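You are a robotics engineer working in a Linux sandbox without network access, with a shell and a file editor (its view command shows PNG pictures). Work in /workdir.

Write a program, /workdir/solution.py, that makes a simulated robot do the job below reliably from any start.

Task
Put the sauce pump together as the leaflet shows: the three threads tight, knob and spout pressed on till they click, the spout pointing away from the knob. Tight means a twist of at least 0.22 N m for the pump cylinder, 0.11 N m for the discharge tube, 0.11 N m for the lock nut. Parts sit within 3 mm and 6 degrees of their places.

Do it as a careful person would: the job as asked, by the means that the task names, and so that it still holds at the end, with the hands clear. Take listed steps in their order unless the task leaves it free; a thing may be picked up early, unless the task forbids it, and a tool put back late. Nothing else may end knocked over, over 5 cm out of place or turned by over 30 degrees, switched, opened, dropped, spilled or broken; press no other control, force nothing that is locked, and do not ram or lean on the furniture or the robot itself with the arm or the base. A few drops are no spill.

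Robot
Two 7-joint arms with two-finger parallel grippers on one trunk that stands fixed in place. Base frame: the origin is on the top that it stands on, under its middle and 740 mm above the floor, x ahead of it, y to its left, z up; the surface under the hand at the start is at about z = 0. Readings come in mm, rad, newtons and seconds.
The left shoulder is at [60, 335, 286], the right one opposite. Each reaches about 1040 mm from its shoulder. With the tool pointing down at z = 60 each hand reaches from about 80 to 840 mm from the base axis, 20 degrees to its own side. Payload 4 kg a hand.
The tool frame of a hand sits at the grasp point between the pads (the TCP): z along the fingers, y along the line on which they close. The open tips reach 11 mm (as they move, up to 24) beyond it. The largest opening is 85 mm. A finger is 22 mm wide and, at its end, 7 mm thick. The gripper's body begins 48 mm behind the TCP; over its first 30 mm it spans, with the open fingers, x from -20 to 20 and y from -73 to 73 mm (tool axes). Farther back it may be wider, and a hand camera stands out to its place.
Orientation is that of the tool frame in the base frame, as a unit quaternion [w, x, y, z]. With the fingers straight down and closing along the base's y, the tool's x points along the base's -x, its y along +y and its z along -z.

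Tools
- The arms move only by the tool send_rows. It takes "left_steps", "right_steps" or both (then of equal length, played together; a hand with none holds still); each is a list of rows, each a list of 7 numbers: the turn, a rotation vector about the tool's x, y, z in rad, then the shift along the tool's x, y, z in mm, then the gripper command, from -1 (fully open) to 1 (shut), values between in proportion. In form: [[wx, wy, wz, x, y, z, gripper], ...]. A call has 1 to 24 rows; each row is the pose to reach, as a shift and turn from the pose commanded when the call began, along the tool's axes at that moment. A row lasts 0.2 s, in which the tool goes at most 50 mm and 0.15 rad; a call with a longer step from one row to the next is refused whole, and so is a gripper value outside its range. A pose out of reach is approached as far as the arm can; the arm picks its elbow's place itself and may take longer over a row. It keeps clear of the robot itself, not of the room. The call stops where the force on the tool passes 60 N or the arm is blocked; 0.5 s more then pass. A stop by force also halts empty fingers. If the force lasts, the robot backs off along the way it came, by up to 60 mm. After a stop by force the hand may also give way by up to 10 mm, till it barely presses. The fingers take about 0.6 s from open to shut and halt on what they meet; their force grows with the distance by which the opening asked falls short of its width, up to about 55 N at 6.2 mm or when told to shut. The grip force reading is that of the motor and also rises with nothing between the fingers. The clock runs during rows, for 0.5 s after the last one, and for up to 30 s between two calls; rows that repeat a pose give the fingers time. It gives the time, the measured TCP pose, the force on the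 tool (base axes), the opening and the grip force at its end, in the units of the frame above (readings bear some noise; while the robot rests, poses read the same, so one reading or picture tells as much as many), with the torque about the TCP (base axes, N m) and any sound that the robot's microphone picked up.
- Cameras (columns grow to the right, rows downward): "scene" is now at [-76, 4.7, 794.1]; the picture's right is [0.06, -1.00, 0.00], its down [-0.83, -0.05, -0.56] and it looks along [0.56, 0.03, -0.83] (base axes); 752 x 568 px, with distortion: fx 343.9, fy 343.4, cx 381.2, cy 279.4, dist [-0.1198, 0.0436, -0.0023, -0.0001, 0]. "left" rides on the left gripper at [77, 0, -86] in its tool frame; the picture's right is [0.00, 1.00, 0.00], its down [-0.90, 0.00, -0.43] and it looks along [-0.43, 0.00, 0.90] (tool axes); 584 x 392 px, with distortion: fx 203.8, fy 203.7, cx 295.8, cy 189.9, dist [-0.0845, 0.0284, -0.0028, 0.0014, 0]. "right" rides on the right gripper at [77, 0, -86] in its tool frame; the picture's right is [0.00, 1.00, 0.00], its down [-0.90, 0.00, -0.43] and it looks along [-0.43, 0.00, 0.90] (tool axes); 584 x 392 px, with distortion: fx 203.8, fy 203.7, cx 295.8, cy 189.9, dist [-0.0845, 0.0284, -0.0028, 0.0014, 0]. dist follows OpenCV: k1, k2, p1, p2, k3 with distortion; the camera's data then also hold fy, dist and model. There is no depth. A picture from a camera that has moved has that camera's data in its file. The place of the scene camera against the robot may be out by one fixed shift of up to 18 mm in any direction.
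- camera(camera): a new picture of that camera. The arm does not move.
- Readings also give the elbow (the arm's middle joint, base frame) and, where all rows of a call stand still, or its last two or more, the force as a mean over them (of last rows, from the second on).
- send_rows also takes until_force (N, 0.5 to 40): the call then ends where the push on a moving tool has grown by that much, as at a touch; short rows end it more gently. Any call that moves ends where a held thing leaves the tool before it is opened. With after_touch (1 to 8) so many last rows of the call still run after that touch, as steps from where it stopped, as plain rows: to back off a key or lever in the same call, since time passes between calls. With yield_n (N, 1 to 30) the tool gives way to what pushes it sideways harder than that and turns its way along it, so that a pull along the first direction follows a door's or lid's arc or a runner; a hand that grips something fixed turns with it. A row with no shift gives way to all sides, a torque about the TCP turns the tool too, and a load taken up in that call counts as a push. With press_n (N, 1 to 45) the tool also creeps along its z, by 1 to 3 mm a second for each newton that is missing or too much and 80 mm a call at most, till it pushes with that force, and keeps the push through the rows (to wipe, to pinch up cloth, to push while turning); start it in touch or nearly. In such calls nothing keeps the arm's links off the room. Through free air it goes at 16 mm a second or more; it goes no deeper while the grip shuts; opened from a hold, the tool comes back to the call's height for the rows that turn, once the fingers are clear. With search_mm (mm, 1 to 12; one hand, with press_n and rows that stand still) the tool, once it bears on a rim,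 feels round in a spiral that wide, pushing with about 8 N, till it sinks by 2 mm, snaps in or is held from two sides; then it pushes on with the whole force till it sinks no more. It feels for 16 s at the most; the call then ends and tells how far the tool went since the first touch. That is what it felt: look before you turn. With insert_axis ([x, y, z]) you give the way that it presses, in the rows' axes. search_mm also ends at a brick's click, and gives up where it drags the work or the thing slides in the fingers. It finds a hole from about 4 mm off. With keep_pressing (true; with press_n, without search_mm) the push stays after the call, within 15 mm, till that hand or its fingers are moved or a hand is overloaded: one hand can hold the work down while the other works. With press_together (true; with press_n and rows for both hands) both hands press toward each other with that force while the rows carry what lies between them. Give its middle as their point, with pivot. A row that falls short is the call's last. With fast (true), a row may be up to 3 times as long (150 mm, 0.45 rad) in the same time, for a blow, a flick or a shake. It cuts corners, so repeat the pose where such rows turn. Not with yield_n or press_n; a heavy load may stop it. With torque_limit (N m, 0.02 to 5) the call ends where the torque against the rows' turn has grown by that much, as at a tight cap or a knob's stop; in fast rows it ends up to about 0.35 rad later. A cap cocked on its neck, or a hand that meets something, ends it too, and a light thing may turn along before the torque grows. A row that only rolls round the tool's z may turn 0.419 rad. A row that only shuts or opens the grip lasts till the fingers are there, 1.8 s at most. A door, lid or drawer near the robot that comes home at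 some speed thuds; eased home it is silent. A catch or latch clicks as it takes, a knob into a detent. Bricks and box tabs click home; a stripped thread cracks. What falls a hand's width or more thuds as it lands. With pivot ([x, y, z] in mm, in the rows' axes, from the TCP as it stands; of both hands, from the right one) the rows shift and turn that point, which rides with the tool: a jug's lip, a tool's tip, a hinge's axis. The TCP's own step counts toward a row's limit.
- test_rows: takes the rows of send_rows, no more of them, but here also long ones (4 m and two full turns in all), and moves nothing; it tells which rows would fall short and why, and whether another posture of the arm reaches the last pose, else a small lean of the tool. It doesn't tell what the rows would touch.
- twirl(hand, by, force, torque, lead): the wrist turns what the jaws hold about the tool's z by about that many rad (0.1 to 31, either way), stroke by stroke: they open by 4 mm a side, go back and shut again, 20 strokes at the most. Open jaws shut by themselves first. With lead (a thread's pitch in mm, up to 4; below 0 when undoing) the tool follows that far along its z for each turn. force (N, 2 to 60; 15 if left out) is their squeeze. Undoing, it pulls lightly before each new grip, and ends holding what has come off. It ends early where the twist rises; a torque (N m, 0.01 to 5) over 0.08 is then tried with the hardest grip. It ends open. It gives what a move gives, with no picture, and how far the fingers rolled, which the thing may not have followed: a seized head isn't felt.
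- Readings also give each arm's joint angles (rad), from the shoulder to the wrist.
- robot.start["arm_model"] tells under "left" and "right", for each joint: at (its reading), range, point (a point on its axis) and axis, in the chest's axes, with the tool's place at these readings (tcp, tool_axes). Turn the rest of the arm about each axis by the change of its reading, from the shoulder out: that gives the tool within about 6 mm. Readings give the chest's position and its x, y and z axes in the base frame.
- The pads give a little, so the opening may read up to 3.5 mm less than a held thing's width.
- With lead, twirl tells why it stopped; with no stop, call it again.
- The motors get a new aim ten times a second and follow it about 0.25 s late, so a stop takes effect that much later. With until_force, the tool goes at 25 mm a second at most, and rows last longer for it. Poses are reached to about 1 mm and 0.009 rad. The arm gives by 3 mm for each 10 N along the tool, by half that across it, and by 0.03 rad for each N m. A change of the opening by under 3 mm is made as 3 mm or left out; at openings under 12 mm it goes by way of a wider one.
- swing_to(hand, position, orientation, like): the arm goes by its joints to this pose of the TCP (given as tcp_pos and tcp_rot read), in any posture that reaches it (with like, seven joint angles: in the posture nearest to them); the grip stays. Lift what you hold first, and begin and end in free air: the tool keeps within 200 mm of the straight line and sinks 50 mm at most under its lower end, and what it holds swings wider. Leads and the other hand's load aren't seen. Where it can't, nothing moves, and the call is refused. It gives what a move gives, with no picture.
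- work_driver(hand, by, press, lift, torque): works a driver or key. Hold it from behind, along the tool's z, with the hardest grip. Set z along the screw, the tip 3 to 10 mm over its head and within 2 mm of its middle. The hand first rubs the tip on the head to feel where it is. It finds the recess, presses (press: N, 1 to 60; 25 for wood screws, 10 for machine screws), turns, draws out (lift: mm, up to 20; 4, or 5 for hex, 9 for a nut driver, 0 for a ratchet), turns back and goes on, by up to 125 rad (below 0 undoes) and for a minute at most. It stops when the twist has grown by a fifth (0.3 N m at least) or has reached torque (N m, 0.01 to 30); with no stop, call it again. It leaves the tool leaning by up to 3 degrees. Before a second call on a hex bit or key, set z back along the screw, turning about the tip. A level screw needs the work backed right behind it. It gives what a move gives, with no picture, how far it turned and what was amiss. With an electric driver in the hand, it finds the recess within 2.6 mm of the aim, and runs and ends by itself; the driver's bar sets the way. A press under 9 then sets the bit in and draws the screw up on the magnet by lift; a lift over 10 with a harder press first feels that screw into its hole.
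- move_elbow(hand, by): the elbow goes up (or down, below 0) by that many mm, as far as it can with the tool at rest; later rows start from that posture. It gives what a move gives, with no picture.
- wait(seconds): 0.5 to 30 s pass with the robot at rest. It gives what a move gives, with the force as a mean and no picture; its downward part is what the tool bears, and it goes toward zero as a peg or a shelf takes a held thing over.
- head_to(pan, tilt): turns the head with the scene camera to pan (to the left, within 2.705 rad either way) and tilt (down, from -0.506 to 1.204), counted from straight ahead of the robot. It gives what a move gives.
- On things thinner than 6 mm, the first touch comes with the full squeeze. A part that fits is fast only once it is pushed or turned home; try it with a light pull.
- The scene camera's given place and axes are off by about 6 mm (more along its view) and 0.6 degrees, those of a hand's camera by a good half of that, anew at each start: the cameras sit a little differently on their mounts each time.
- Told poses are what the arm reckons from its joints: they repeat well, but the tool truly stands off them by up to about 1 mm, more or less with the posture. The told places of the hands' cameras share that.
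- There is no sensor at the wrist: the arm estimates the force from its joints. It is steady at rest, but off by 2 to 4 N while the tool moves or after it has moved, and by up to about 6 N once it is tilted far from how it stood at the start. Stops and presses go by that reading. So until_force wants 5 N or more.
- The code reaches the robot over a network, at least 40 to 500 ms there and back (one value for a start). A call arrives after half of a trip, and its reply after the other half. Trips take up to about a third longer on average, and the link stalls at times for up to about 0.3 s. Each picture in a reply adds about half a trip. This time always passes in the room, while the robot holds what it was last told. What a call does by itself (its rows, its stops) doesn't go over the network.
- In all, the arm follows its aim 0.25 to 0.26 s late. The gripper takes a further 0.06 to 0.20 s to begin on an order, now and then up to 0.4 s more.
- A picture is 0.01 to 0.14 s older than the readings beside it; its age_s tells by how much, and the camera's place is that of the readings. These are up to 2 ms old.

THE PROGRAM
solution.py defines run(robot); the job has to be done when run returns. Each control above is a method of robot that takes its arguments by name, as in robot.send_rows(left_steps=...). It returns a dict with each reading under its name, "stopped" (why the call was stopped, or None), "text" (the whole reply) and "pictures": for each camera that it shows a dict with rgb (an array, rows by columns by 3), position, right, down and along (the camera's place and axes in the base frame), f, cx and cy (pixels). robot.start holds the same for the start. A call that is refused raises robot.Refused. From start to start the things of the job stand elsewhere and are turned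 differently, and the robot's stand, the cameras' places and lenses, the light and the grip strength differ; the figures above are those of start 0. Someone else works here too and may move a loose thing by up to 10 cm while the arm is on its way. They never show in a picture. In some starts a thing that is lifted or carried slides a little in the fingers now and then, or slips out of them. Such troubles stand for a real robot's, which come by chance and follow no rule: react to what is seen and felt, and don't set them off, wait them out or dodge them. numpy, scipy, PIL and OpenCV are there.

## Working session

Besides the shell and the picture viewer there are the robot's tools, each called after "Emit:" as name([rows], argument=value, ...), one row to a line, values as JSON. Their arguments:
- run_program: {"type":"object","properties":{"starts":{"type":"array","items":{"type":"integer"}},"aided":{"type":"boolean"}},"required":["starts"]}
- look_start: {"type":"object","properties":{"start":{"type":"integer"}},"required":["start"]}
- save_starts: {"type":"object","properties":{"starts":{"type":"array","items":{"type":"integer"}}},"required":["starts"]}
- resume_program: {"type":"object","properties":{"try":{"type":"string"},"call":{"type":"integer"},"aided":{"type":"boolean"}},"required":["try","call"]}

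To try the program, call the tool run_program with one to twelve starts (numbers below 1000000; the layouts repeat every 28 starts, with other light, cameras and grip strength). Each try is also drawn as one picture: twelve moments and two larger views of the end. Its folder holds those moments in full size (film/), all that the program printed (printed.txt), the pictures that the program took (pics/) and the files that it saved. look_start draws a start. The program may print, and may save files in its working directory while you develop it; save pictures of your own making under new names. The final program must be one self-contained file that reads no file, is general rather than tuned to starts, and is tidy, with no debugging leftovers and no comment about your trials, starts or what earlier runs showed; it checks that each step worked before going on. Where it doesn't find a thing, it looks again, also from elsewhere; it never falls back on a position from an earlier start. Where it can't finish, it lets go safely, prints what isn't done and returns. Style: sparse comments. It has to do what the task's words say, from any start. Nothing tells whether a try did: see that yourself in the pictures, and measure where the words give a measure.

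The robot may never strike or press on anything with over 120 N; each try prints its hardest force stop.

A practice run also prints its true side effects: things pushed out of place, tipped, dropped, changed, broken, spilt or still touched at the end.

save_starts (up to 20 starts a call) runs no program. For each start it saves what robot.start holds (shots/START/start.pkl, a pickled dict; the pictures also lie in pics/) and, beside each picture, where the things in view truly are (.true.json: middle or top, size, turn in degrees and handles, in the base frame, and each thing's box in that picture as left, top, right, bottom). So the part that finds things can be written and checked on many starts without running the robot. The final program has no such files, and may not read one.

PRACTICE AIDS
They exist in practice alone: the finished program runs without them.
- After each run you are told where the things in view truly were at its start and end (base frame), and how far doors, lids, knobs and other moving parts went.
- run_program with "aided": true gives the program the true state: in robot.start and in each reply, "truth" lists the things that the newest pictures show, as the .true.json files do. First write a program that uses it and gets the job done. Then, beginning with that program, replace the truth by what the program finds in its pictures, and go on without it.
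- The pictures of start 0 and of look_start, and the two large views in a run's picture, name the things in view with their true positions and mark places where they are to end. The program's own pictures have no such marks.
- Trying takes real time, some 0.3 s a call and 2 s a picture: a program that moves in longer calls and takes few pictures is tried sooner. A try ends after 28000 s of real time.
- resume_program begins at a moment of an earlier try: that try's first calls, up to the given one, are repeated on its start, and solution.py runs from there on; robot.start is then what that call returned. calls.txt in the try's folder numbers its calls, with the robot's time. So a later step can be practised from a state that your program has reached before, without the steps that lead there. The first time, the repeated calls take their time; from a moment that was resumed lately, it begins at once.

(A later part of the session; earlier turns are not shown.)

```bash
cd /workdir && cat src/f_vision.py src/h_search.py
```

```text
COLOURS = ("red", "blue", "white", "black", "steel", "brass", "wire")


def ramp(x, low, high):
    return np.clip((x - low) / (high - low), 0, 1)


class View:
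    """A picture with its camera; a hand's picture also knows where that hand stood."""

    def __init__(self, picture, arm=None):
        self.rgb, self.arm = np.ascontiguousarray(picture["rgb"], np.uint8), arm
        self.told = told_place(picture)
        self.focal = np.array([picture["f"], picture.get("fy", picture["f"])])
        self.centre = np.array([picture["cx"], picture["cy"]])
        self.dist = np.array(picture.get("dist", np.zeros(5)), float)
        self.error = np.eye(4)
        self.blinds = []
        if arm:
            self.tool = self.told @ inverse(arm.mount)
            self.blinds = [s.moved(self.tool) for s in hand_solids(arm.width)]

    @property
    def place(self):
        return self.error @ self.told @ (self.arm.correction if self.arm else np.eye(4))

    @property
    def eye(self):
        return self.place[:3, 3]

    def in_hand(self):
        """The same view in the frame of its tool."""
        view, back = copy.copy(self), inverse(self.tool)
        view.told, view.error, view.blinds = self.arm.mount, np.eye(4), [s.moved(back) for s in self.blinds]
        return view

    def project(self, points):
        T = self.place
        p = (points - T[:3, 3]) @ T[:3, :3]
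        depth = np.maximum(p[..., 2], 1e-3)
        x, y = np.clip(p[..., 0] / depth, -4, 4), np.clip(p[..., 1] / depth, -4, 4)
        k1, k2, p1, p2, k3 = self.dist
        r = x * x + y * y
        s = 1 + r * (k1 + r * (k2 + r * k3))
        return np.stack([x * s + 2 * p1 * x * y + p2 * (r + 2 * x * x),
                         y * s + p1 * (r + 2 * y * y) + 2 * p2 * x * y], -1) * self.focal + self.centre

    def sees(self, points, solids=(), border=4):
        uv, eye = self.project(points), self.eye
        seen = (uv > border).all(axis=1) & (uv < np.array(self.rgb.shape[1::-1]) - 1 - border).all(axis=1)
        if seen.any():
            middle = points[seen].mean(axis=0)
            spread = np.linalg.norm(points[seen] - middle, axis=1).max() + 2
            for grow, group in ((0.8, self.blinds), (-0.3, solids)):
                for solid in group:
                    share = np.clip((solid.T[:3, 3] - middle) @ (eye - middle) / norm(eye - middle) ** 2, 0, 1)
                    if norm(middle + share * (eye - middle) - solid.T[:3, 3]) < spread + norm(solid.half):
                        seen &= ~solid.hides(points, eye, grow)
        return seen

    @cached_property
    def tones(self):
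        """Logarithmic colours, with the colour differences stressed."""
        rgb = cv2.GaussianBlur(self.rgb.astype(np.float32), (0, 0), 0.5)
        level = np.percentile(self.rgb[::4, ::4, 1], 70)
        mix = np.array([[0.33, 0.34, 0.33], [0.7, -0.7, 0], [0.3, 0.3, -0.6]], np.float32)
        return np.log(rgb + np.float32(0.5 * level + 5)) @ mix.T

    @cached_property
    def grain(self):
        """How finely patterned the picture is round each pixel."""
        grey = self.tones[..., 0]
        fine = np.abs(grey - cv2.medianBlur(grey, 5))
        return (cv2.GaussianBlur(np.minimum(fine, 0.08), (0, 0), 2.0) * 10)[..., None]

    @cached_property
    def colours(self):
        """How well each pixel suits each of the COLOURS, 0 to 255."""
        r, g, b = np.moveaxis(self.rgb.astype(np.float32) + 6, 2, 0)
        small = cv2.resize(self.rgb, None, fx=0.25, fy=0.25, interpolation=cv2.INTER_AREA)
        around = cv2.resize(cv2.medianBlur(small, 25), r.shape[::-1]).astype(np.float32) + 6
        level = np.maximum(around.max(axis=2), 0.8 * np.percentile(small.max(axis=2), 70))
        top = np.maximum(np.maximum(r, g), b)
        pale = ramp(np.minimum(np.minimum(r, g), b) / top, 0.45, 0.65)
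        return np.dstack([np.uint8(255 * suits) for suits in (
            ramp(r / g, 1.7, 2.2) * ramp(b / g, 0.5, 0.75),
            ramp(b / r, 1.35, 1.8),
            pale * ramp(b / around[..., 2], 1.02, 1.25) * ramp(top / level, 0.7, 0.95),
            ramp(top / level, 0.85, 0.55) * ramp(b / top, 0.35, 0.6) * ramp(r / top, 0.45, 0.6),
            pale,
            np.maximum(ramp(b / r, 0.72, 0.55) * ramp(g / r, 0.45, 0.6), 0.8 * ramp(top, 225, 250)),
            ramp(self.grain[..., 0], 0.1, 0.3) * ramp(cv2.blur(b, (5, 5)) / cv2.blur(top, (5, 5)), 0.3, 0.5))])


def sample(image, uv):
    flat = uv.reshape(-1, uv.shape[-2], 2).astype(np.float32)
    values = cv2.remap(image, flat, None, cv2.INTER_LINEAR, borderMode=cv2.BORDER_REPLICATE)
    return values.reshape(uv.shape[:-1] + image.shape[2:])


class Evidence:
    """The picture edges near a shape's outline in one view."""

    def __init__(self, shape, T, view, reach, solids=(), layer="tones"):
        points, tangents, weights = shape.edges(apply(inverse(T), view.eye))
        points, tangents = apply(T, points), tangents @ T[:3, :3].T
        seen = view.sees(points, solids) if len(points) else np.zeros(0, bool)
        self.points, tangents, self.weights = points[seen], tangents[seen], weights[seen]
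        self.share = seen.mean() if len(points) else 0.0
        if not seen.any():
            return
        uv = self.uv = view.project(self.points)
        slopes = (view.project(self.points[:, None] + 0.1 * np.eye(3)) - uv[:, None]) / 0.1
        along = unit((tangents[:, :, None] * slopes).sum(1))
        across = along[:, ::-1] * (1, -1)
        self.pull = (slopes * across[:, None]).sum(2)
        reach = min(24.0, 2.0 + reach * np.median(np.linalg.norm(self.pull, axis=1)))
        ticks = np.arange(-int(reach * 2) - 2, int(reach * 2) + 3) / 2
        grid = uv[:, None, None] + np.array([-1.2, 0, 1.2])[:, None, None] * along[:, None, None]
        tones = sample(getattr(view, layer), grid + ticks[:, None] * across[:, None, None]).mean(axis=1)
        steep = np.linalg.norm(tones[:, 2:] - tones[:, :-2], axis=2)
        left, mid, right = steep[:, :-2], steep[:, 1:-1], steep[:, 2:]
        peaks = np.where((mid > left) & (mid >= right), mid, 0)
        offsets = ticks[2:-2] + 0.25 * (left - right) / np.minimum(left - 2 * mid + right, -1e-6)
        best = np.argsort(-peaks, axis=1)[:, :6]
        peaks, self.offsets = np.take_along_axis(peaks, best, 1), np.take_along_axis(offsets, best, 1)
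        self.strengths = peaks**2 / (peaks**2 + 0.035**2) * (0.7 + 0.3 * peaks / (peaks + 0.15))

    def rates(self, pivot):
        """Pixels that each point moves per mm and per rad of a motion about the pivot."""
        return np.hstack([self.pull, np.cross(self.points - pivot, self.pull)])


def motion(step, pivot):
    R = rot(step[3:])
    return pose(pivot + step[:3] - R @ pivot, R)


def agreement(found, moves, width):
    offsets, strengths, _ = found
    return strengths * np.exp(-0.5 * ((offsets - moves[..., None]) / width) ** 2)


def pooled(evidence):
    return [np.concatenate([getattr(e, key) for e in evidence]) for key in ("offsets", "strengths", "weights")]


def snap(found, J, x, pulled, widths):
    """Robust least squares: the x, in units of its prior spread, that lays the outline on the edges."""
    offsets, _, weights = found
    for width in widths:
        match = agreement(found, J @ x, width)
        total = match.sum(axis=1)
        target = (match * offsets).sum(axis=1) / (total + 1e-9)
        w = 0.3 * weights * match.max(axis=1) / (total + 0.25) / max(width, 0.6) ** 2
        information = J.T @ (J * w[:, None]) + np.eye(len(x))
        x = np.linalg.solve(information, J.T @ (w * target) - pulled)
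    return x


def scan(found, J, pulled, tries):
    """A random search for the best x, narrowing round the best ones so far."""
    offsets, strengths, weights = found
    keep = np.random.default_rng(0).permutation(len(J))[:260]
    ticks = np.arange(-26, 26.1, 0.5, dtype=np.float32)
    table = agreement((offsets[keep, None], strengths[keep, None], None), ticks, 1.0).max(axis=2)
    table = (table * weights[keep, None] / weights[keep].sum()).astype(np.float32)
    rng, best = np.random.default_rng(1), np.zeros((1, J.shape[1]))
    for spread in (0.8, 0.35, 0.15):
        x = np.vstack([best, best[rng.integers(len(best), size=tries)] + spread * rng.normal(size=(tries, J.shape[1]))])
        index = np.clip((x @ J[keep].T) * 2 + 52.5, 0, 104).astype(int)
        value = table[np.arange(len(keep)), index].sum(axis=1) - 0.006 * ((x + pulled) ** 2).sum(axis=1)
        best = x[np.argsort(-value)[:8]]
    return best[0]


def freedom(shift, turn=0.0, axes=None):
    """Columns of the motions that a fit may make, each as large as its expected error."""
    axes = np.eye(3) if axes is None else axes
    columns = np.zeros((6, 6))
    columns[:3, :3], columns[3:, 3:] = axes * shift, axes * turn
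    return columns[:, np.abs(columns).sum(axis=0) > 0]


def fit(shape, T, views, free, solids=(), pivot=None, layer="tones", tries=500):
    """Moves a shape from T till its outline lies on the edges in the views. Gives the pose and its support, 0 to 1."""
    points = np.vstack([shape.creases[:, :3], shape.limbs[:, :3]])
    pivot = apply(T, (points.min(axis=0) + points.max(axis=0)) / 2 if pivot is None else pivot)
    size = np.linalg.norm(apply(T, points) - pivot, axis=1).max()
    reach = 1.6 * np.abs(free[:3]).max() + size * np.abs(free[3:]).max()
    total, placed, support = np.zeros(free.shape[1]), T, 0.0
    for stage, widths in enumerate(((1.2, 0.9, 0.7), (1.0, 0.8, 0.6, 0.6), (0.6, 0.5, 0.5))):
        evidence = [Evidence(shape, placed, v, (reach, min(reach, 2.0), 0.5)[stage], solids, layer) for v in views]
        evidence = [e for e in evidence if len(e.points) > 7]
        if not evidence:
            return T, 0.0
        found = pooled(evidence)
        J = np.vstack([e.rates(pivot + (free @ total)[:3]) for e in evidence]) @ free
        x = scan(found, J, total, tries) if stage == 0 and tries else np.zeros(len(total))
        x = snap(found, J, x, total, widths)
        total += x
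        placed = motion(free @ total, pivot) @ T
        support = agreement(found, J @ x, 0.7).max(axis=1) @ found[2] / (found[2].sum() + 5)
    return placed, float(support)


def adjust(shape, T, views, doubt, solids=()):
    """Finds the board's pose and the errors of the cameras' mounts. doubt: how far the views may disagree."""
    arms = list({v.arm.name: v.arm for v in views}.values())
    board, mount, wobble = freedom((12, 12, 0.4), (0, 0, 0.02)), freedom(3.0, 0.007), freedom(0.35, 0.0012)
    starts = [a.correction for a in arms]
    total = np.zeros(4 + 6 * len(arms) + 6 * len(views))
    origin, placed = T[:3, 3], T
    for stage, (reach, widths) in enumerate(((0.3, (12, 6, 3, 2, 1.5)), (1.5, (1, 0.8, 0.6)), (0.5, (0.6, 0.5, 0.5)))):
        evidence, rows = [], []
        for k, view in enumerate(views):
            alone = placed if stage else fit(shape, T, [view], freedom((doubt, doubt, doubt / 3), doubt / 1000), solids)[0]
            e = Evidence(shape, alone, view, reach, solids)
            if len(e.points) > 7:
                e.offsets += (e.pull * (e.points - apply(placed @ inverse(alone), e.points))).sum(axis=1, keepdims=True)
                J, a, b = np.zeros((len(e.points), len(total))), 4 + 6 * arms.index(view.arm), 4 + 6 * (len(arms) + k)
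                own = -e.rates(view.eye)
                J[:, :4], J[:, b:b + 6] = e.rates(origin) @ board, own @ wobble
                J[:, a:a + 6] = own @ np.kron(np.eye(2), view.place[:3, :3]) @ mount
                evidence.append(e)
                rows.append(J)
        found, J = pooled(evidence), np.vstack(rows)
        x = snap(found, J, np.zeros(len(total)), total, widths)
        total += x
        placed = motion(board @ total[:4], origin) @ T
        steps = total[4:].reshape(-1, 6)
        for arm, start, step in zip(arms, starts, steps):
            arm.correction = start @ motion(mount @ step, np.zeros(3))
        for view, step in zip(views, steps[len(arms):]):
            view.error = motion(wobble @ step, view.told[:3, 3])
    return placed, float(agreement(found, J @ x, 0.7).max(axis=1) @ found[2] / found[2].sum())
def open_pixels(view, solids):
    """1 where the picture shows the table or what lies on it, 0 where one of the solids is in the way."""
    rows, columns = view.rgb.shape[:2]
    uv = np.stack(np.meshgrid(np.arange(1, columns, 3.0), np.arange(1, rows, 3.0)), 2)
    rays = cv2.undistortPoints(((uv - view.centre) / view.focal).reshape(-1, 1, 2), np.eye(3), view.dist)[:, 0]
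    rays, eye = np.column_stack([rays, np.ones(len(rays))]) @ view.place[:3, :3].T, view.eye
    ground = eye + rays * (eye[2] / np.maximum(-rays[:, 2:], 0.2))
    free = rays[:, 2] < -0.2
    for solid in solids:
        free[free] = ~solid.hides(ground[free], eye, 2.5)
    return cv2.resize(free.reshape(uv.shape[:2]).astype(np.float32), (columns, rows))


def resting(part, axes, place):
    """The part's pose with its middle over the place and its lowest point at the place's height."""
    lowest = (part.skin @ axes.T)[:, 2].min() if not isinstance(part, Ball) else (axes @ part.middle)[2] - part.size
    return pose(place - (axes @ part.middle) * (1, 1, 0) - lowest * UP, axes)


class Search:
    """Edges and colours of several views, gathered on level planes, in which outlines are tried everywhere."""

    CELL, STEP, LEVELS, BINS, RIM = 2.0, 6.0, 11, 8, 46

    def __init__(self, views, board, known, low, high):
        self.board = board
        self.grid = np.stack(np.meshgrid(*[np.arange(a, b, self.CELL) for a, b in zip(low, high)], [0.0]), -1)[:, :, 0]
        rows, columns = self.grid.shape[:2]
        rims = [bar((*(BOARD_MIDDLE + BOARD_HALF * a), 8), (*(BOARD_MIDDLE + BOARD_HALF * b), 8), 0.5, 4).moved(board)
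                for a, b in (((1, 1), (1, -1)), ((1, -1), (-1, -1)), ((-1, -1), (-1, 1)), ((-1, 1), (1, 1)))]
        layers = [(v, open_pixels(v, v.blinds + known), open_pixels(v, rims)) for v in views]
        self.edges = np.zeros((self.LEVELS, self.BINS, rows + 2 * self.RIM, columns + 2 * self.RIM), np.int8)
        self.colours = np.zeros((self.LEVELS, len(COLOURS)) + self.edges.shape[2:], np.int8)
        inner = np.s_[self.RIM:-self.RIM, self.RIM:-self.RIM]
        for level in range(self.LEVELS):
            points = apply(board, self.grid + UP * level * self.STEP).astype(np.float32)
            total = sum(self.contribution(points, *layer) for layer in layers)
            mean = total[..., 1:3] / (total[..., :1] + 0.02)
            for k in range(self.BINS):
                angle = 2 * np.pi * k / self.BINS
                along = cv2.GaussianBlur(mean[..., 0] * np.cos(angle) + mean[..., 1] * np.sin(angle), (0, 0), 0.6)
                self.edges[level, k][inner] = 100 * np.clip(along, -0.15, 0.6)
            self.colours[level][(slice(None), *inner)] = np.moveaxis(total[..., 4:] / (total[..., 3:4] + 0.02), 2, 0) / 2.55

    def contribution(self, points, view, free, off_rims):
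        coarse = points[::4, ::4]
        way = view.eye - coarse
        far = np.linalg.norm(way, axis=2)
        wide = np.stack(np.meshgrid(np.arange(points.shape[1]) / 4, np.arange(points.shape[0]) / 4), 2).astype(np.float32)
        spread = cv2.remap(np.dstack([view.project(coarse), (way[..., 2] / far) ** 4 * (250 / far) ** 2]).astype(np.float32),
                           wide, None, cv2.INTER_LINEAR, borderMode=cv2.BORDER_REPLICATE)
        uv = np.ascontiguousarray(spread[..., :2])
        weight = cv2.erode(cv2.remap(free, uv, None, cv2.INTER_LINEAR), np.ones((3, 3))) * spread[..., 2]
        tones = sample(view.tones, uv)
        gx, gy = (cv2.Sobel(tones, cv2.CV_32F, *d, scale=0.125) for d in ((1, 0), (0, 1)))
        scale = 1 / ((gx * gx + gy * gy).sum(2) + 0.035**2)
        ones, trust = np.ones_like(weight), sample(off_rims, uv)
        found = [trust, (gy * gy - gx * gx).sum(2) * scale * trust, -2 * (gx * gy).sum(2) * scale * trust]
        return np.dstack(found + [ones, cv2.remap(view.colours, uv, None, cv2.INTER_NEAREST)]) * weight[..., None]

    def mean(self, maps, points, kinds):
        rows, columns = self.grid.shape[:2]
        total = np.zeros((rows, columns), np.int16)
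        cells = np.round(points / (self.CELL, self.CELL, self.STEP)).astype(int) + (self.RIM, self.RIM, 0)
        for (x, y, level), kind in zip(cells, kinds):
            total += maps[min(level, self.LEVELS - 1), kind, y:y + rows, x:x + columns]
        return total * np.float32(0.01 / len(points))

    def proposals(self, part, count):
        """The likeliest few poses of the part for each way that it can rest."""
        outside = (np.abs(self.grid[..., :2] - BOARD_MIDDLE) - BOARD_HALF).max(axis=2)
        surfaces = [(BOARD_TOP, outside < 0.5 * part.size), (0.0, outside > -0.5 * part.size)]
        inner, found = part.core, []
        for rest in part.rests():
            base = resting(part, rest, np.zeros(3))
            shape = part.shape.moved(base)
            points, tangents, _ = shape.edges(UP * 3000)
            if (points[:, 2] < 54).sum() < 12:
                points, tangents = shape.creases[:, :3], shape.creases[:, 3:6]
            keep = thinned(np.flatnonzero(points[:, 2] < 54), 70)
            points, slopes = points[keep], np.arctan2(tangents[keep, 1], tangents[keep, 0])
            inside = apply(base, inner)
            inside = inside[inside[:, 2] < 54]
            turns = 1 if part.round and abs(rest[2, 2]) > 0.99 else int(1.3 * part.size) + 4
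            best, poses, which = np.zeros(outside.shape, np.float32), [], np.zeros(outside.shape, np.int16)
            for yaw in np.linspace(0, 2 * np.pi, turns, endpoint=False):
                bins = np.round((slopes + yaw) * self.BINS / np.pi).astype(int) % self.BINS
                for height, allowed in surfaces:
                    T = pose(UP * height, rot(UP * yaw))
                    tint = self.mean(self.colours, apply(T, inside), [COLOURS.index(part.colour)] * len(inside))
                    outline = self.mean(self.edges, apply(T, points), bins)
                    score = (0.3 * tint**2 if part.colour == "wire" else (outline + 0.03) * (0.1 + tint)) * allowed
                    which[score > best] = len(poses)
                    best = np.maximum(best, score)
                    poses.append(T @ base)
            peaks = np.argwhere((best == cv2.dilate(best, np.ones((7, 7)))) & (best > 0.02))
            peaks = sorted(map(tuple, peaks), key=lambda at: -best[at])[:count]
            found += [(best[at], self.board @ pose(self.grid[at]) @ poses[which[at]]) for at in peaks]
        top = max((score for score, _ in found), default=0)
        return [T for score, T in found if score > 0.3 * top]


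def tint(part, T, views, solids):
    """How far the pictures show the part's colour where it would be."""
    points, seen = apply(T, part.core), []
    for view in views:
        uv = view.project(points[view.sees(points, solids)]).round().astype(int)
        seen += list(view.colours[uv[:, 1], uv[:, 0], COLOURS.index(part.colour)])
    return float(np.sum(seen)) / 255 / (len(seen) + 1)


def settle_on(part, T, views, solids, spread):
    """Fits a resting part near T to the views. Gives its pose and its likeness, about 1 for the real thing."""
    points, chosen = apply(T, part.core), []
    for view in sorted(views, key=lambda v: norm(v.eye - points.mean(axis=0))):
        if len(chosen) < 4 and view.sees(points, solids, 10).mean() > 0.35:
            chosen.append(view)
    views = chosen
    shift = (spread, spread, min(spread, 3.0))
    if isinstance(part, Ball):
        free = freedom(shift)
    elif not part.round:
        free = freedom(shift, spread * 0.035)
    else:
        flat = abs(T[2, 2]) > 0.99 and part.height > 0.8 * part.size
        turn = spread * (0.012 if flat else min(0.06, 2.0 / part.size))
        free = np.hstack([freedom(shift), freedom(0, (turn, turn, 0), T[:3, :3])])
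    T, support = fit(part.shape, T, views, free, solids, layer=part.layer)
    mirrors = part.colour == "steel" and part.round and abs(T[2, 2]) > 0.98
    return T, support * (0.25 + 0.75 * max(tint(part, T, views, solids), 0.65 * mirrors)) / part.usual


def polish(part, found, views, solids, tries):
    """Tries the fit again from turned poses, for a part that leans on something."""
    rng = np.random.default_rng(2)
    for _ in range(tries):
        T = found[0]
        start = motion(np.r_[0, 0, 0, rng.normal(size=3) * min(0.4, 9 / part.size)], apply(T, part.middle)) @ T
        found = max(found, settle_on(part, start, views, solids, 3.5), key=lambda f: f[1])
    return found


def find_board(view):
    """The board's rough pose, from its colour; it may be the wrong way round."""
    grid = np.stack(np.meshgrid(np.arange(0, 1100, 3.0), np.arange(-600, 600, 3.0), [BOARD_TOP]), -1)[:, :, 0]
    hue, depth, light = np.moveaxis(cv2.cvtColor(sample(view.rgb, view.project(grid)), cv2.COLOR_RGB2HSV), 2, 0)
    mask = cv2.morphologyEx(np.uint8((hue > 15) & (hue < 38) & (depth > 120) & (light > 40)), cv2.MORPH_OPEN, np.ones((3, 3)))
    count, labels, stats, _ = cv2.connectedComponentsWithStats(mask)
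    if count < 2:
        return None
    centre, size, angle = cv2.minAreaRect(grid[labels == 1 + np.argmax(stats[1:, 4])][:, :2].astype(np.float32))
    if np.abs(np.sort(size)[::-1] - 2 * BOARD_HALF).max() > 45:
        return None
    return pose((*centre, 0), rot(UP * np.radians((angle + 90 * (size[0] < size[1])) % 180))) @ pose((*-BOARD_MIDDLE, 0))


def find_leaflet(view, board, views):
    """The leaflet's pose behind the board, roughly from the scene's view and then from the others."""
    poses = np.array([board @ pose((u, v, 0), rot(UP * yaw)) for u in range(-200, 201, 12) for v in range(220, 340, 8)
                      for yaw in np.arange(-0.4, 0.41, 0.04)], np.float32)
    points, tangents, _ = LEAFLET.edges(apply(inverse(board @ pose((0, 270, 0))), view.eye))
    keep = thinned(np.arange(len(points)), 70)
    tones, scores = cv2.GaussianBlur(view.tones[..., 0], (0, 0), 1.5), []
    for batch in np.array_split(poses, 20):
        uv, ahead = (view.project(p @ batch[:, :3, :3].transpose(0, 2, 1) + batch[:, None, :3, 3])
                     for p in (points[keep], points[keep] + tangents[keep]))
        across = 2.5 * unit(ahead - uv)[..., ::-1] * (1, -1)
        scores.append(np.minimum(np.abs(sample(tones, uv + across) - sample(tones, uv - across)), 0.15).mean(axis=1))
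    rough = poses[np.argsort(-np.concatenate(scores))[:24:4]].astype(float)
    return max((fit(LEAFLET, T, views, freedom((18, 14, 0), (0, 0, 0.03))) for T in rough), key=lambda f: f[1])
```

```bash
cd /workdir && cat src/i_bench.py src/j_handling.py
```

```text
TABLE = Solid(pose((500, 0, -50)), (2000, 2000, 50))
POSTS = [Solid(pose((60, y, 150)), (60, 190)) for y in (-335, 335)] + [Solid(pose((-60, 0, 400)), (70, 50, 450))]
TOOL_DOWN = axes_from(-UP, -EX)
PARKING = {"left": pose((300, 450, 350), TOOL_DOWN), "right": pose((420, -520, 380), TOOL_DOWN)}
SURVEY = {"right": [(-330, 60, 305, 0.0), (-340, -80, 305, -0.8), (-200, -100, 305, -1.6), (-130, 70, 305, -0.8)],
          "left": [(60, 40, 400, 3.1), (230, 70, 305, 3.1), (230, -120, 305, 2.3), (30, -150, 305, 1.6),
                   (40, 70, 305, 1.6), (-130, 0, 305, 2.3)]}
ALIKE = 0.55


class Bench:
    """The robot, and what it knows of the things before it."""

    def __init__(self, robot):
        self.robot, self.state, self.heard = robot, robot.start, []
        self.arms = {name: Arm(self, name) for name in HANDS}
        self.parts = {part.name: part for part in kit()}
        self.body = self.parts["body"]
        self.body.seat = np.eye(4)
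        self.board, self.fixtures, self.mistaken, self.failures, self.moved = None, [], [], {}, {}

    def surfaces(self):
        return [TABLE, BOARD.solids[0].moved(self.board)]

    def things(self, *without):
        return self.fixtures + [solid for part in self.parts.values() if part.T is not None and part not in without
                                for solid in part.solids()]

    def solids(self, *without):
        return self.surfaces() + self.things(*without)

    def loose(self):
        held = [arm.part for arm in self.arms.values()]
        return [part for part in self.parts.values() if part.seat is None and part not in held]

    def make_way(self, arm, solids=None):
        """Parks the other arm."""
        for other in self.arms.values():
            if other is not arm and gap(other.T, PARKING[other.name])[0] > 30:
                other.travel(PARKING[other.name], solids or self.solids())

    def unknown_room(self):
        """Where things may be, as long as they haven't been seen."""
        return [TABLE, *POSTS, Solid(self.board @ pose((0, -40, 90)), (420, 200, 85)),
                Solid(self.board @ pose((0, 330, 135)), (380, 115, 135))]

    def view_from_above(self, arm, place, roll, solids):
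        """A picture from a place over the board, or from as near to it as the arm gets."""
        eye, down = apply(self.board, place), rot(UP * roll) @ -self.board[:3, 1]
        inward = unit((arm.kin.points[1] - eye) * (1, 1, 0))
        poses = np.array([arm.camera_pose(eye + back * inward, eye + back * inward - UP + 0.2 * d, d)
                          for back in range(0, 181, 30) for d in (rot(UP * turn) @ down for turn in (0, 0.8, -0.8))])
        costs = arm.effort(poses, solids) + 0.2 * np.arange(len(poses))
        costs[clearance(carried(arm.body(), poses), solids) < 8] = np.inf
        for k in [k for k in np.argsort(costs) if np.isfinite(costs[k])][:3]:
            try:
                arm.travel(poses[k], solids)
                return [arm.picture()]
            except Trouble:
                continue
        return []

    def survey(self, solids, aside=0.0):
        views = []
        for name, places in SURVEY.items():
            arm = self.arms[name]
            self.make_way(arm, solids)
            arm.grip(FULLY_OPEN)
            for u, v, z, roll in places:
                views += self.view_from_above(arm, (u + aside, v + aside, z), roll, solids)
        return views

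    def scene(self):
        return View(self.robot.camera(camera="scene")["pictures"]["scene"])

    def get_bearings(self):
        """Finds the board, the leaflet and the parts, and learns how the cameras sit on the hands."""
        for arm in self.arms.values():
            arm.move(shifted(arm.T, UP * max(1.0, 360 - arm.T[2, 3])))
        for arm in self.arms.values():
            arm.travel(PARKING[arm.name], [Solid(pose((500, 0, 0)), (2000, 2000, 280))])
        overview = self.scene()
        self.board = find_board(overview)
        for tilt in (1.15, 0.8):
            if self.board is None:
                self.robot.head_to(pan=0.0, tilt=tilt)
                overview = self.scene()
                self.board = find_board(overview)
        if self.board is None:
            raise Trouble("the board is not to be seen")
        views = self.survey(self.unknown_room())
        homed = [part for part in self.parts.values() if part.home]
        scenery = sum((part.shape.moved(pose(part.home)) for part in homed), BOARD + BODY)
        turned = self.board @ pose((*2 * BOARD_MIDDLE, 0), rot(UP * np.pi))
        self.board, _ = max((fit(scenery, T, views, freedom((16, 16, 0), (0, 0, 0.02))) for T in (self.board, turned)),
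                            key=lambda f: f[1])
        self.board, support = adjust(scenery, self.board, views, 8.0)
        if support < 0.3:
            raise Trouble("the board does not look as it should")
        leaflet, support = find_leaflet(overview, self.board, views)
        stand = LEAFLET.solids + [Solid(pose((0, 40, 80)), (170, 55, 80))]
        self.body.T = self.board
        self.fixtures = POSTS + [
            Solid(self.board @ pose((u, v, top / 2)), (radius, top / 2)) for u, v, radius, top in PEGS] + (
            [s.moved(leaflet, 0.5) for s in stand] if support > 0.2 else self.unknown_room()[-1:])
        for part in homed:
            T, likeness = settle_on(part, self.board @ pose(part.home), views, POSTS, 1.0)
            part.T = T if likeness > ALIKE else None
        self.search(views, (-540, -290), (480, 250))
        for arm in reversed(self.arms.values()):
            self.make_way(arm)
            views += self.study(arm, self.over_body(arm), self.board[:3, 3] + 30 * UP)
        self.board, _ = adjust(scenery, self.board, views, 3.0, self.things(self.body, *homed)[len(self.fixtures):])
        self.body.T = self.board

    def over_body(self, arm):
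        poses = np.array([self.board @ pose(UP * z, rot(UP * turn) @ TOOL_DOWN)
                          for z in (100, 150, 220) for turn in np.arange(0, 6.2, np.pi / 4)])
        costs = arm.effort(poses, self.solids()) + poses[:, 2, 3] / 50
        costs[clearance(carried(arm.body(), poses), self.solids()) < 15] = np.inf
        return poses[np.argmin(costs)]

    def search(self, views, low, high):
        """Looks for all missing parts within a rectangle on the board's axes."""
        missing = [part for part in self.loose() if part.T is None]
        known = self.things()
        maps = Search(views, self.board, known, low, high)
        finds = [(*settle_on(part, T, views, known, 3.5), part) for part in missing for T in maps.proposals(part, 4)]
        for T, likeness, part in sorted(finds, key=lambda f: -f[1]):
            centre = apply(T, part.middle)
            if part.T is not None or likeness < 0.4 or any(p is part and norm(c - centre) < 8 for p, c in self.mistaken):
                continue
            if likeness < 0.9:
                T, likeness = polish(part, (T, likeness), views, known, 8)
            if likeness > ALIKE and not self.occupied(part, T):
                part.T = T

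    def occupied(self, part, T):
        points = apply(T, thinned(skin([Solid(s.T, 0.5 * s.half) for s in part.shape.solids]), 60))
        inside = [solid.distance(points) < 1 for solid in self.things(part)]
        return np.any(inside, axis=0).mean() > 0.15

    def search_around(self, views, point, reach=150):
        middle = apply(inverse(self.board), point)[:2]
        self.search(views, middle - reach, middle + reach)

    def locate(self, part, near=None):
        """Makes sure that the part's place is known, looking again and from elsewhere if need be."""
        if part.T is None and near is not None:
            arm = min(self.arms.values(), key=lambda a: norm(a.kin.points[1] - near))
            self.make_way(arm)
            arm.grip(FULLY_OPEN)
            u, v, _ = apply(inverse(self.board), near)
            views = [view for du, dv in ((-70, 0), (70, 0), (0, -70))
                     for view in self.view_from_above(arm, (u + du, min(v, 90) + dv, 310), SURVEY[arm.name][1][3], self.solids())]
            self.search_around(views, near, 240)
        for aside in (0.0, -50.0):
            if part.T is None:
                views = self.survey(self.solids(), aside)
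                self.recheck(views)
                self.search(views, (-620, -330), (560, 330))
                self.mistaken = []
        if part.T is None:
            raise Trouble(f"the {part.name} is not to be found")

    def recheck(self, views, *without):
        """Forgets the places of loose parts that are plainly no longer there. Gives those places."""
        gone = []
        for part in self.loose():
            if part.T is not None and part not in without:
                others, points = self.things(part), apply(part.T, part.core)
                clear = [v for v in views if norm(v.eye - part.centre) < 380 and v.sees(points, others, 25).mean() > 0.8]
                if clear and settle_on(part, part.T, clear, others, 2.0)[1] < 0.4:
                    gone.append(part.centre)
                    part.T = None
        return gone

    def study(self, arm, T, point, onward=(), aside=0.0):
        """Two pictures of a point: one with the tool turned about it, and one from near T."""
        solids, views = self.solids(), []
        for turns, beyond in (((1.57, -1.57, 1.1, -1.1, 0.6, -0.6), ()), ((0.0,), onward)):
            choices = [(turn, lift, share) for turn in turns for lift in (0, 25, 60, 110) for share in (1, 0)]
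            poses = np.array([motion(np.r_[0, 0, lift, 0, 0, turn], point) @ T @ pose(-EX * aside * share)
                              for turn, lift, share in choices])
            costs = arm.effort(poses, solids) + [1.2 * abs(abs(turn) - 1.57) + lift / 50 - share for turn, lift, share in choices]
            room = clearance(carried(arm.body(), poses), solids)
            costs += np.where(room > min(8.0, room.max() - 1), 0, np.inf)
            eyes = (poses @ arm.mount)[:, :3, 3]
            costs += [3 * any(s.hides(point[None], eye, 0)[0] and s.distance(point) > 1 for s in solids) for eye in eyes]
            for k in [k for k in np.argsort(costs) if np.isfinite(costs[k])][:2]:
                try:
                    arm.travel(poses[k], solids, beyond)
                except Trouble:
                    continue
                views.append(arm.picture())
                break
        return views
SLACK = 12.0
SPINS = np.arange(16) * np.pi / 8


class Handler(Bench):
    """Picks parts up, turns them the right way up and puts them down."""

    def chances(self, arm, part, T, ways):
        """For the part at T, per way of holding it: the cost and the part's pose, spun about its axis if it is round."""
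        up = T[2, :3]
        spins = np.array([T @ pose(axes=rot(UP * (a + np.arctan2(up[1], up[0])))) for a in SPINS] if part.round else [T])
        tools = spins[None] @ np.array([way[0] for way in ways])[:, None]
        costs = np.where((tools[..., 2, 2] < 0.03) & (np.abs(tools[..., 2, 1]) < 0.75), 0.0, np.inf)
        costs += 1.5 * np.abs(tools[..., 2, 1]) + 0.8 * (1 + tools[..., 2, 2]) ** 2
        things, own, widths = self.things(part), part.solids(T), np.array([way[1] for way in ways])
        for width in set(widths):
            shut, wide = hand_spheres(width), hand_spheres(min(FULLY_OPEN, width + SLACK))
            for spheres, back, solids, least in ((shut, 0, self.surfaces(), 1.0), (shut, 0, own, -0.6), (shut, 0, things, 1.0),
                                                 (wide, 0, self.surfaces(), 1.0), (wide, 0, things, 1.0),
                                                 (wide, 25, things + own, 2.0), (wide, 50, things + own, 3.0)):
                live = np.isfinite(costs) & (widths == width)[:, None]
                room = clearance(carried(spheres, tools[live] @ pose((0, 0, -back))), solids, 8.0)
                costs[live] += np.where(room < least, np.inf, 0.25 * (8 - room) * (solids is things))
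        live = np.isfinite(costs)
        costs[live] += arm.effort(tools[live], self.solids(part))
        return costs.min(axis=1), spins[costs.argmin(axis=1)]

    def plan(self, part, ways, places):
        """The cheapest arm, way, pose of the part now and pose at one of the (pose, cost) places; None if there is none."""
        best = (np.inf, None)
        for arm in self.arms.values():
            first, starts = self.chances(arm, part, part.T, ways)
            first += [way[2] + 2.0 * self.failures.get((part.name, arm.name, way[0].tobytes()), 0) for way in ways]
            first += 0.5 * (gap(arm.T, PARKING[arm.name])[0] < 30)
            for T, extra in places:
                usable = np.flatnonzero(first + extra < best[0])
                if len(usable):
                    second, ends = self.chances(arm, part, T, [ways[k] for k in usable])
                    total = first[usable] + second + extra
                    k = total.argmin()
                    if total[k] < best[0]:
                        best = (total[k], (arm, ways[usable[k]], starts[usable[k]], ends[k]))
        return best

    def free_spots(self, part, count=3):
        """Places on the board with the most room round them."""
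        grid = np.array([(u, v, BOARD_TOP) for u in range(-240, 241, 12) for v in range(-150, 61, 12)], float)
        points = apply(self.board, grid)
        room = np.full(len(grid), 75.0)
        for solid in self.things(part):
            tall = max(solid.T[2, 3] + solid.half[-1] - 40, 0)
            room = np.minimum(room, solid.distance(points + 3 * UP) - min(0.25 * tall, 30))
        worth, spots = room - 0.04 * np.abs(grid[:, 0] - 40) + 0.05 * grid[:, 1], []
        for _ in range(count):
            k = worth.argmax()
            spots.append((points[k], (75 - room[k]) / 30))
            worth[np.linalg.norm(points - points[k], axis=1) < 70] = -np.inf
        return spots

    def put_down_places(self, part, rests, turns):
        places = [(resting(part, rot(UP * turn) @ rest, spot), cost)
                  for spot, cost in self.free_spots(part) for rest in rests for turn in turns]
        room = clearance(carried(np.pad(part.skin, ((0, 0), (0, 1))), np.array([T for T, _ in places])), self.things(part))
        return [place for place, space in zip(places, room) if space > 6]

    def next_move(self, part, seat):
        """How to take the part: to its seat if that can be done well, else to a spot where it rests better."""
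        direct = self.plan(part, part.grasps(True), [(seat, 0.0)])
        if direct[0] < 7.0:
            return direct[1], True
        ways = part.grasps(False)
        if part.round:
            stages = [(part.rests()[:1], [0.0]), ([r for r in part.rests() if abs(r[2, 2]) < 0.4][:1], SPINS[::2])]
        else:
            stages = [(part.rests()[:2], SPINS[::2])]
        for rests, turns in [stage for stage in stages if stage[0]]:
            places = self.put_down_places(part, rests, turns)
            if not part.round or abs(rests[0][2, 2]) < 0.9:
                places = [(T, cost + self.cost_after(part, T, seat)) for T, cost in places]
            cost, plan = self.plan(part, ways, places)
            if plan and (direct[1] is None or (cost < direct[0] + 4 and not self.moved.get(part.name))):
                return plan, False
        if direct[1] is None:
            raise Trouble(f"no hand can take the {part.name}")
        return direct[1], True

    def cost_after(self, part, T, seat):
        """What the next move would cost with the part put down at T."""
        before, part.T = part.T, T
        if part.round:
            cost = self.plan(part, part.grasps(False), self.put_down_places(part, part.rests()[:1], [0.0])[:1])[0]
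        else:
            cost = self.plan(part, part.grasps(True), [(seat, 0.0)])[0]
        part.T = before
        return cost

    def examine(self, part, views):
        """Measures a loose part in close views. Tells whether all is still much as it was thought to be."""
        before, others = part.T, self.things(part)
        found = settle_on(part, before, views, others, 3.0)
        if part.size < 25 and not isinstance(part, Ball) and not part.home or found[1] < 0.7:
            turns = np.arctan2(before[1, 2], before[0, 2]) + SPINS[::4] if part.round else []
            level = apply(before, part.skin)[:, 2].min()
            rivals = [resting(part, rot(UP * turn) @ rest, np.r_[part.centre[:2], level])
                      for rest in part.rests() for turn in (turns if abs(rest[2, 2]) < 0.99 else turns[:1])]
            for T, likeness in (settle_on(part, T, views, others, 3.0) for T in rivals):
                found = (T, likeness) if likeness > found[1] + 0.06 else found
        if found[1] < 0.8 and not isinstance(part, Ball):
            found = polish(part, found, views, others, 12)
        gone, centre = self.recheck(views, part), part.centre
        part.T = settle_on(part, found[0], views, others, 1.0)[0] if found[1] > ALIKE else None
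        if part.T is None:
            self.mistaken.append((part, centre))
            gone.append(centre)
        for point in gone[-1:]:
            self.search_around(views, point)
        self.locate(part, centre)
        if part.round:
            part.T = part.T @ pose(axes=axes_from(UP, part.T[:3, :3].T @ before[:3, 0]))
        far, turned = gap(before @ pose(part.middle), part.T @ pose(part.middle))
        return not gone and far < 5 and turned < 0.15

    def take(self, arm, part, way):
        """Grips the part and lifts it. Tells whether it did, or found things changed first."""
        grip, width, _ = way
        self.make_way(arm)
        arm.grip(FULLY_OPEN if width > 40 else 70.0)
        tool = part.T @ grip
        views = self.study(arm, tool @ pose((0, 0, -50)), part.centre, [tool, shifted(tool, 30 * UP)])
        if not views:
            raise Trouble(f"the {arm.name} hand can't get at the {part.name}")
        if not self.examine(part, views):
            return False
        tool = part.T @ grip
        sunk = 1.2 - clearance(carried(hand_spheres(width), tool[None]), self.surfaces())[0]
        tool = shifted(tool, UP * max(0.0, sunk))
        arm.opening = min(FULLY_OPEN, width + SLACK)
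        arm.travel(tool @ pose((0, 0, -45)), self.solids(), [tool, shifted(tool, 30 * UP)])
        if arm.move(tool, shift=8.0, until_force=12.0):
            arm.move(tool @ pose((0, 0, -50)))
            raise Trouble(f"the fingers met something at the {part.name}")
        arm.settle(tool, 0.6, 2)
        arm.grip(max(0.0, width - part.squeeze))
        held = inverse(arm.T) @ part.T
        held[1, 3] -= apply(held, inverse(grip)[:3, 3] + inverse(grip)[:3, 2] * (finger_reach(width) - 5))[1]
        arm.part, arm.held, arm.gripped, place, part.T = part, held, arm.width, part.centre, None
        if not -5.0 < arm.width - width < 2.5 or (width > part.squeeze + 1 and arm.width < width - part.squeeze - 0.5):
            self.let_go(arm, place)
            raise Trouble(f"the fingers missed the {part.name}")
        arm.move(shifted(arm.aim, 30 * UP), shift=8.0)
        self.check_grip(arm)
        return True

    def check_grip(self, arm):
        if arm.width < arm.gripped - 1.5:
            raise Trouble(f"the {arm.part.name} slipped from the fingers")

    def let_go(self, arm, place=None):
        """Opens the hand and draws it back."""
        part = arm.part
        part.T, arm.part = arm.T @ arm.held, None
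        arm.grip(min(FULLY_OPEN, arm.gripped + SLACK + 2))
        arm.move(arm.aim @ pose((0, 0, -50)), shift=15.0)

    def measure_held(self, arm, views):
        """Finds how the part sits between the fingers."""
        part, views = arm.part, [view.in_hand() for view in views]
        pivot = apply(inverse(arm.held), (0, 0, finger_reach(arm.width) - 7))
        free = freedom((1.2, 0.8, 0.6), (0, 0, 0) if isinstance(part, Ball) else (0.01, 0.025, 0.01))
        arm.held, support = fit(part.shape, arm.held, views, free, pivot=pivot, layer=part.layer)
        return support

    def tool_for(self, arm, T):
        """The tool's pose that brings the held part to T; a round part may be spun about its axis."""
        return T @ inverse(arm.held)

    def put_down(self, arm, T):
        part, tool = arm.part, self.tool_for(arm, T)
        arm.travel(shifted(tool, 30 * UP), self.solids(), [tool, tool @ pose((0, 0, -50))])
        self.check_grip(arm)
        self.measure_held(arm, [arm.picture()])
        tool = self.tool_for(arm, T)
        arm.move(shifted(tool, 6 * UP), shift=10.0)
        arm.move(arm.aimed_at(shifted(tool, -0.3 * UP)), shift=1.6, until_force=8.0)
        self.let_go(arm)
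        part.T = T
        self.moved[part.name] = True

    def fetch(self, part, seat):
        """Gets the part into a hand that can mount it. Gives the arm, and the seat's pose spun to suit that hand."""
        for _ in range(8):
            self.locate(part)
            (arm, way, part.T, end), final = self.next_move(part, seat)
            key = (part.name, arm.name, way[0].tobytes())
            self.failures[key] = self.failures.get(key, 0) + 1
            taken = self.take(arm, part, way)
            self.failures[key] -= 1
            if taken and final:
                return arm, end
            if taken:
                self.put_down(arm, end)
        raise Trouble(f"the {part.name} could not be brought into the hand")
```

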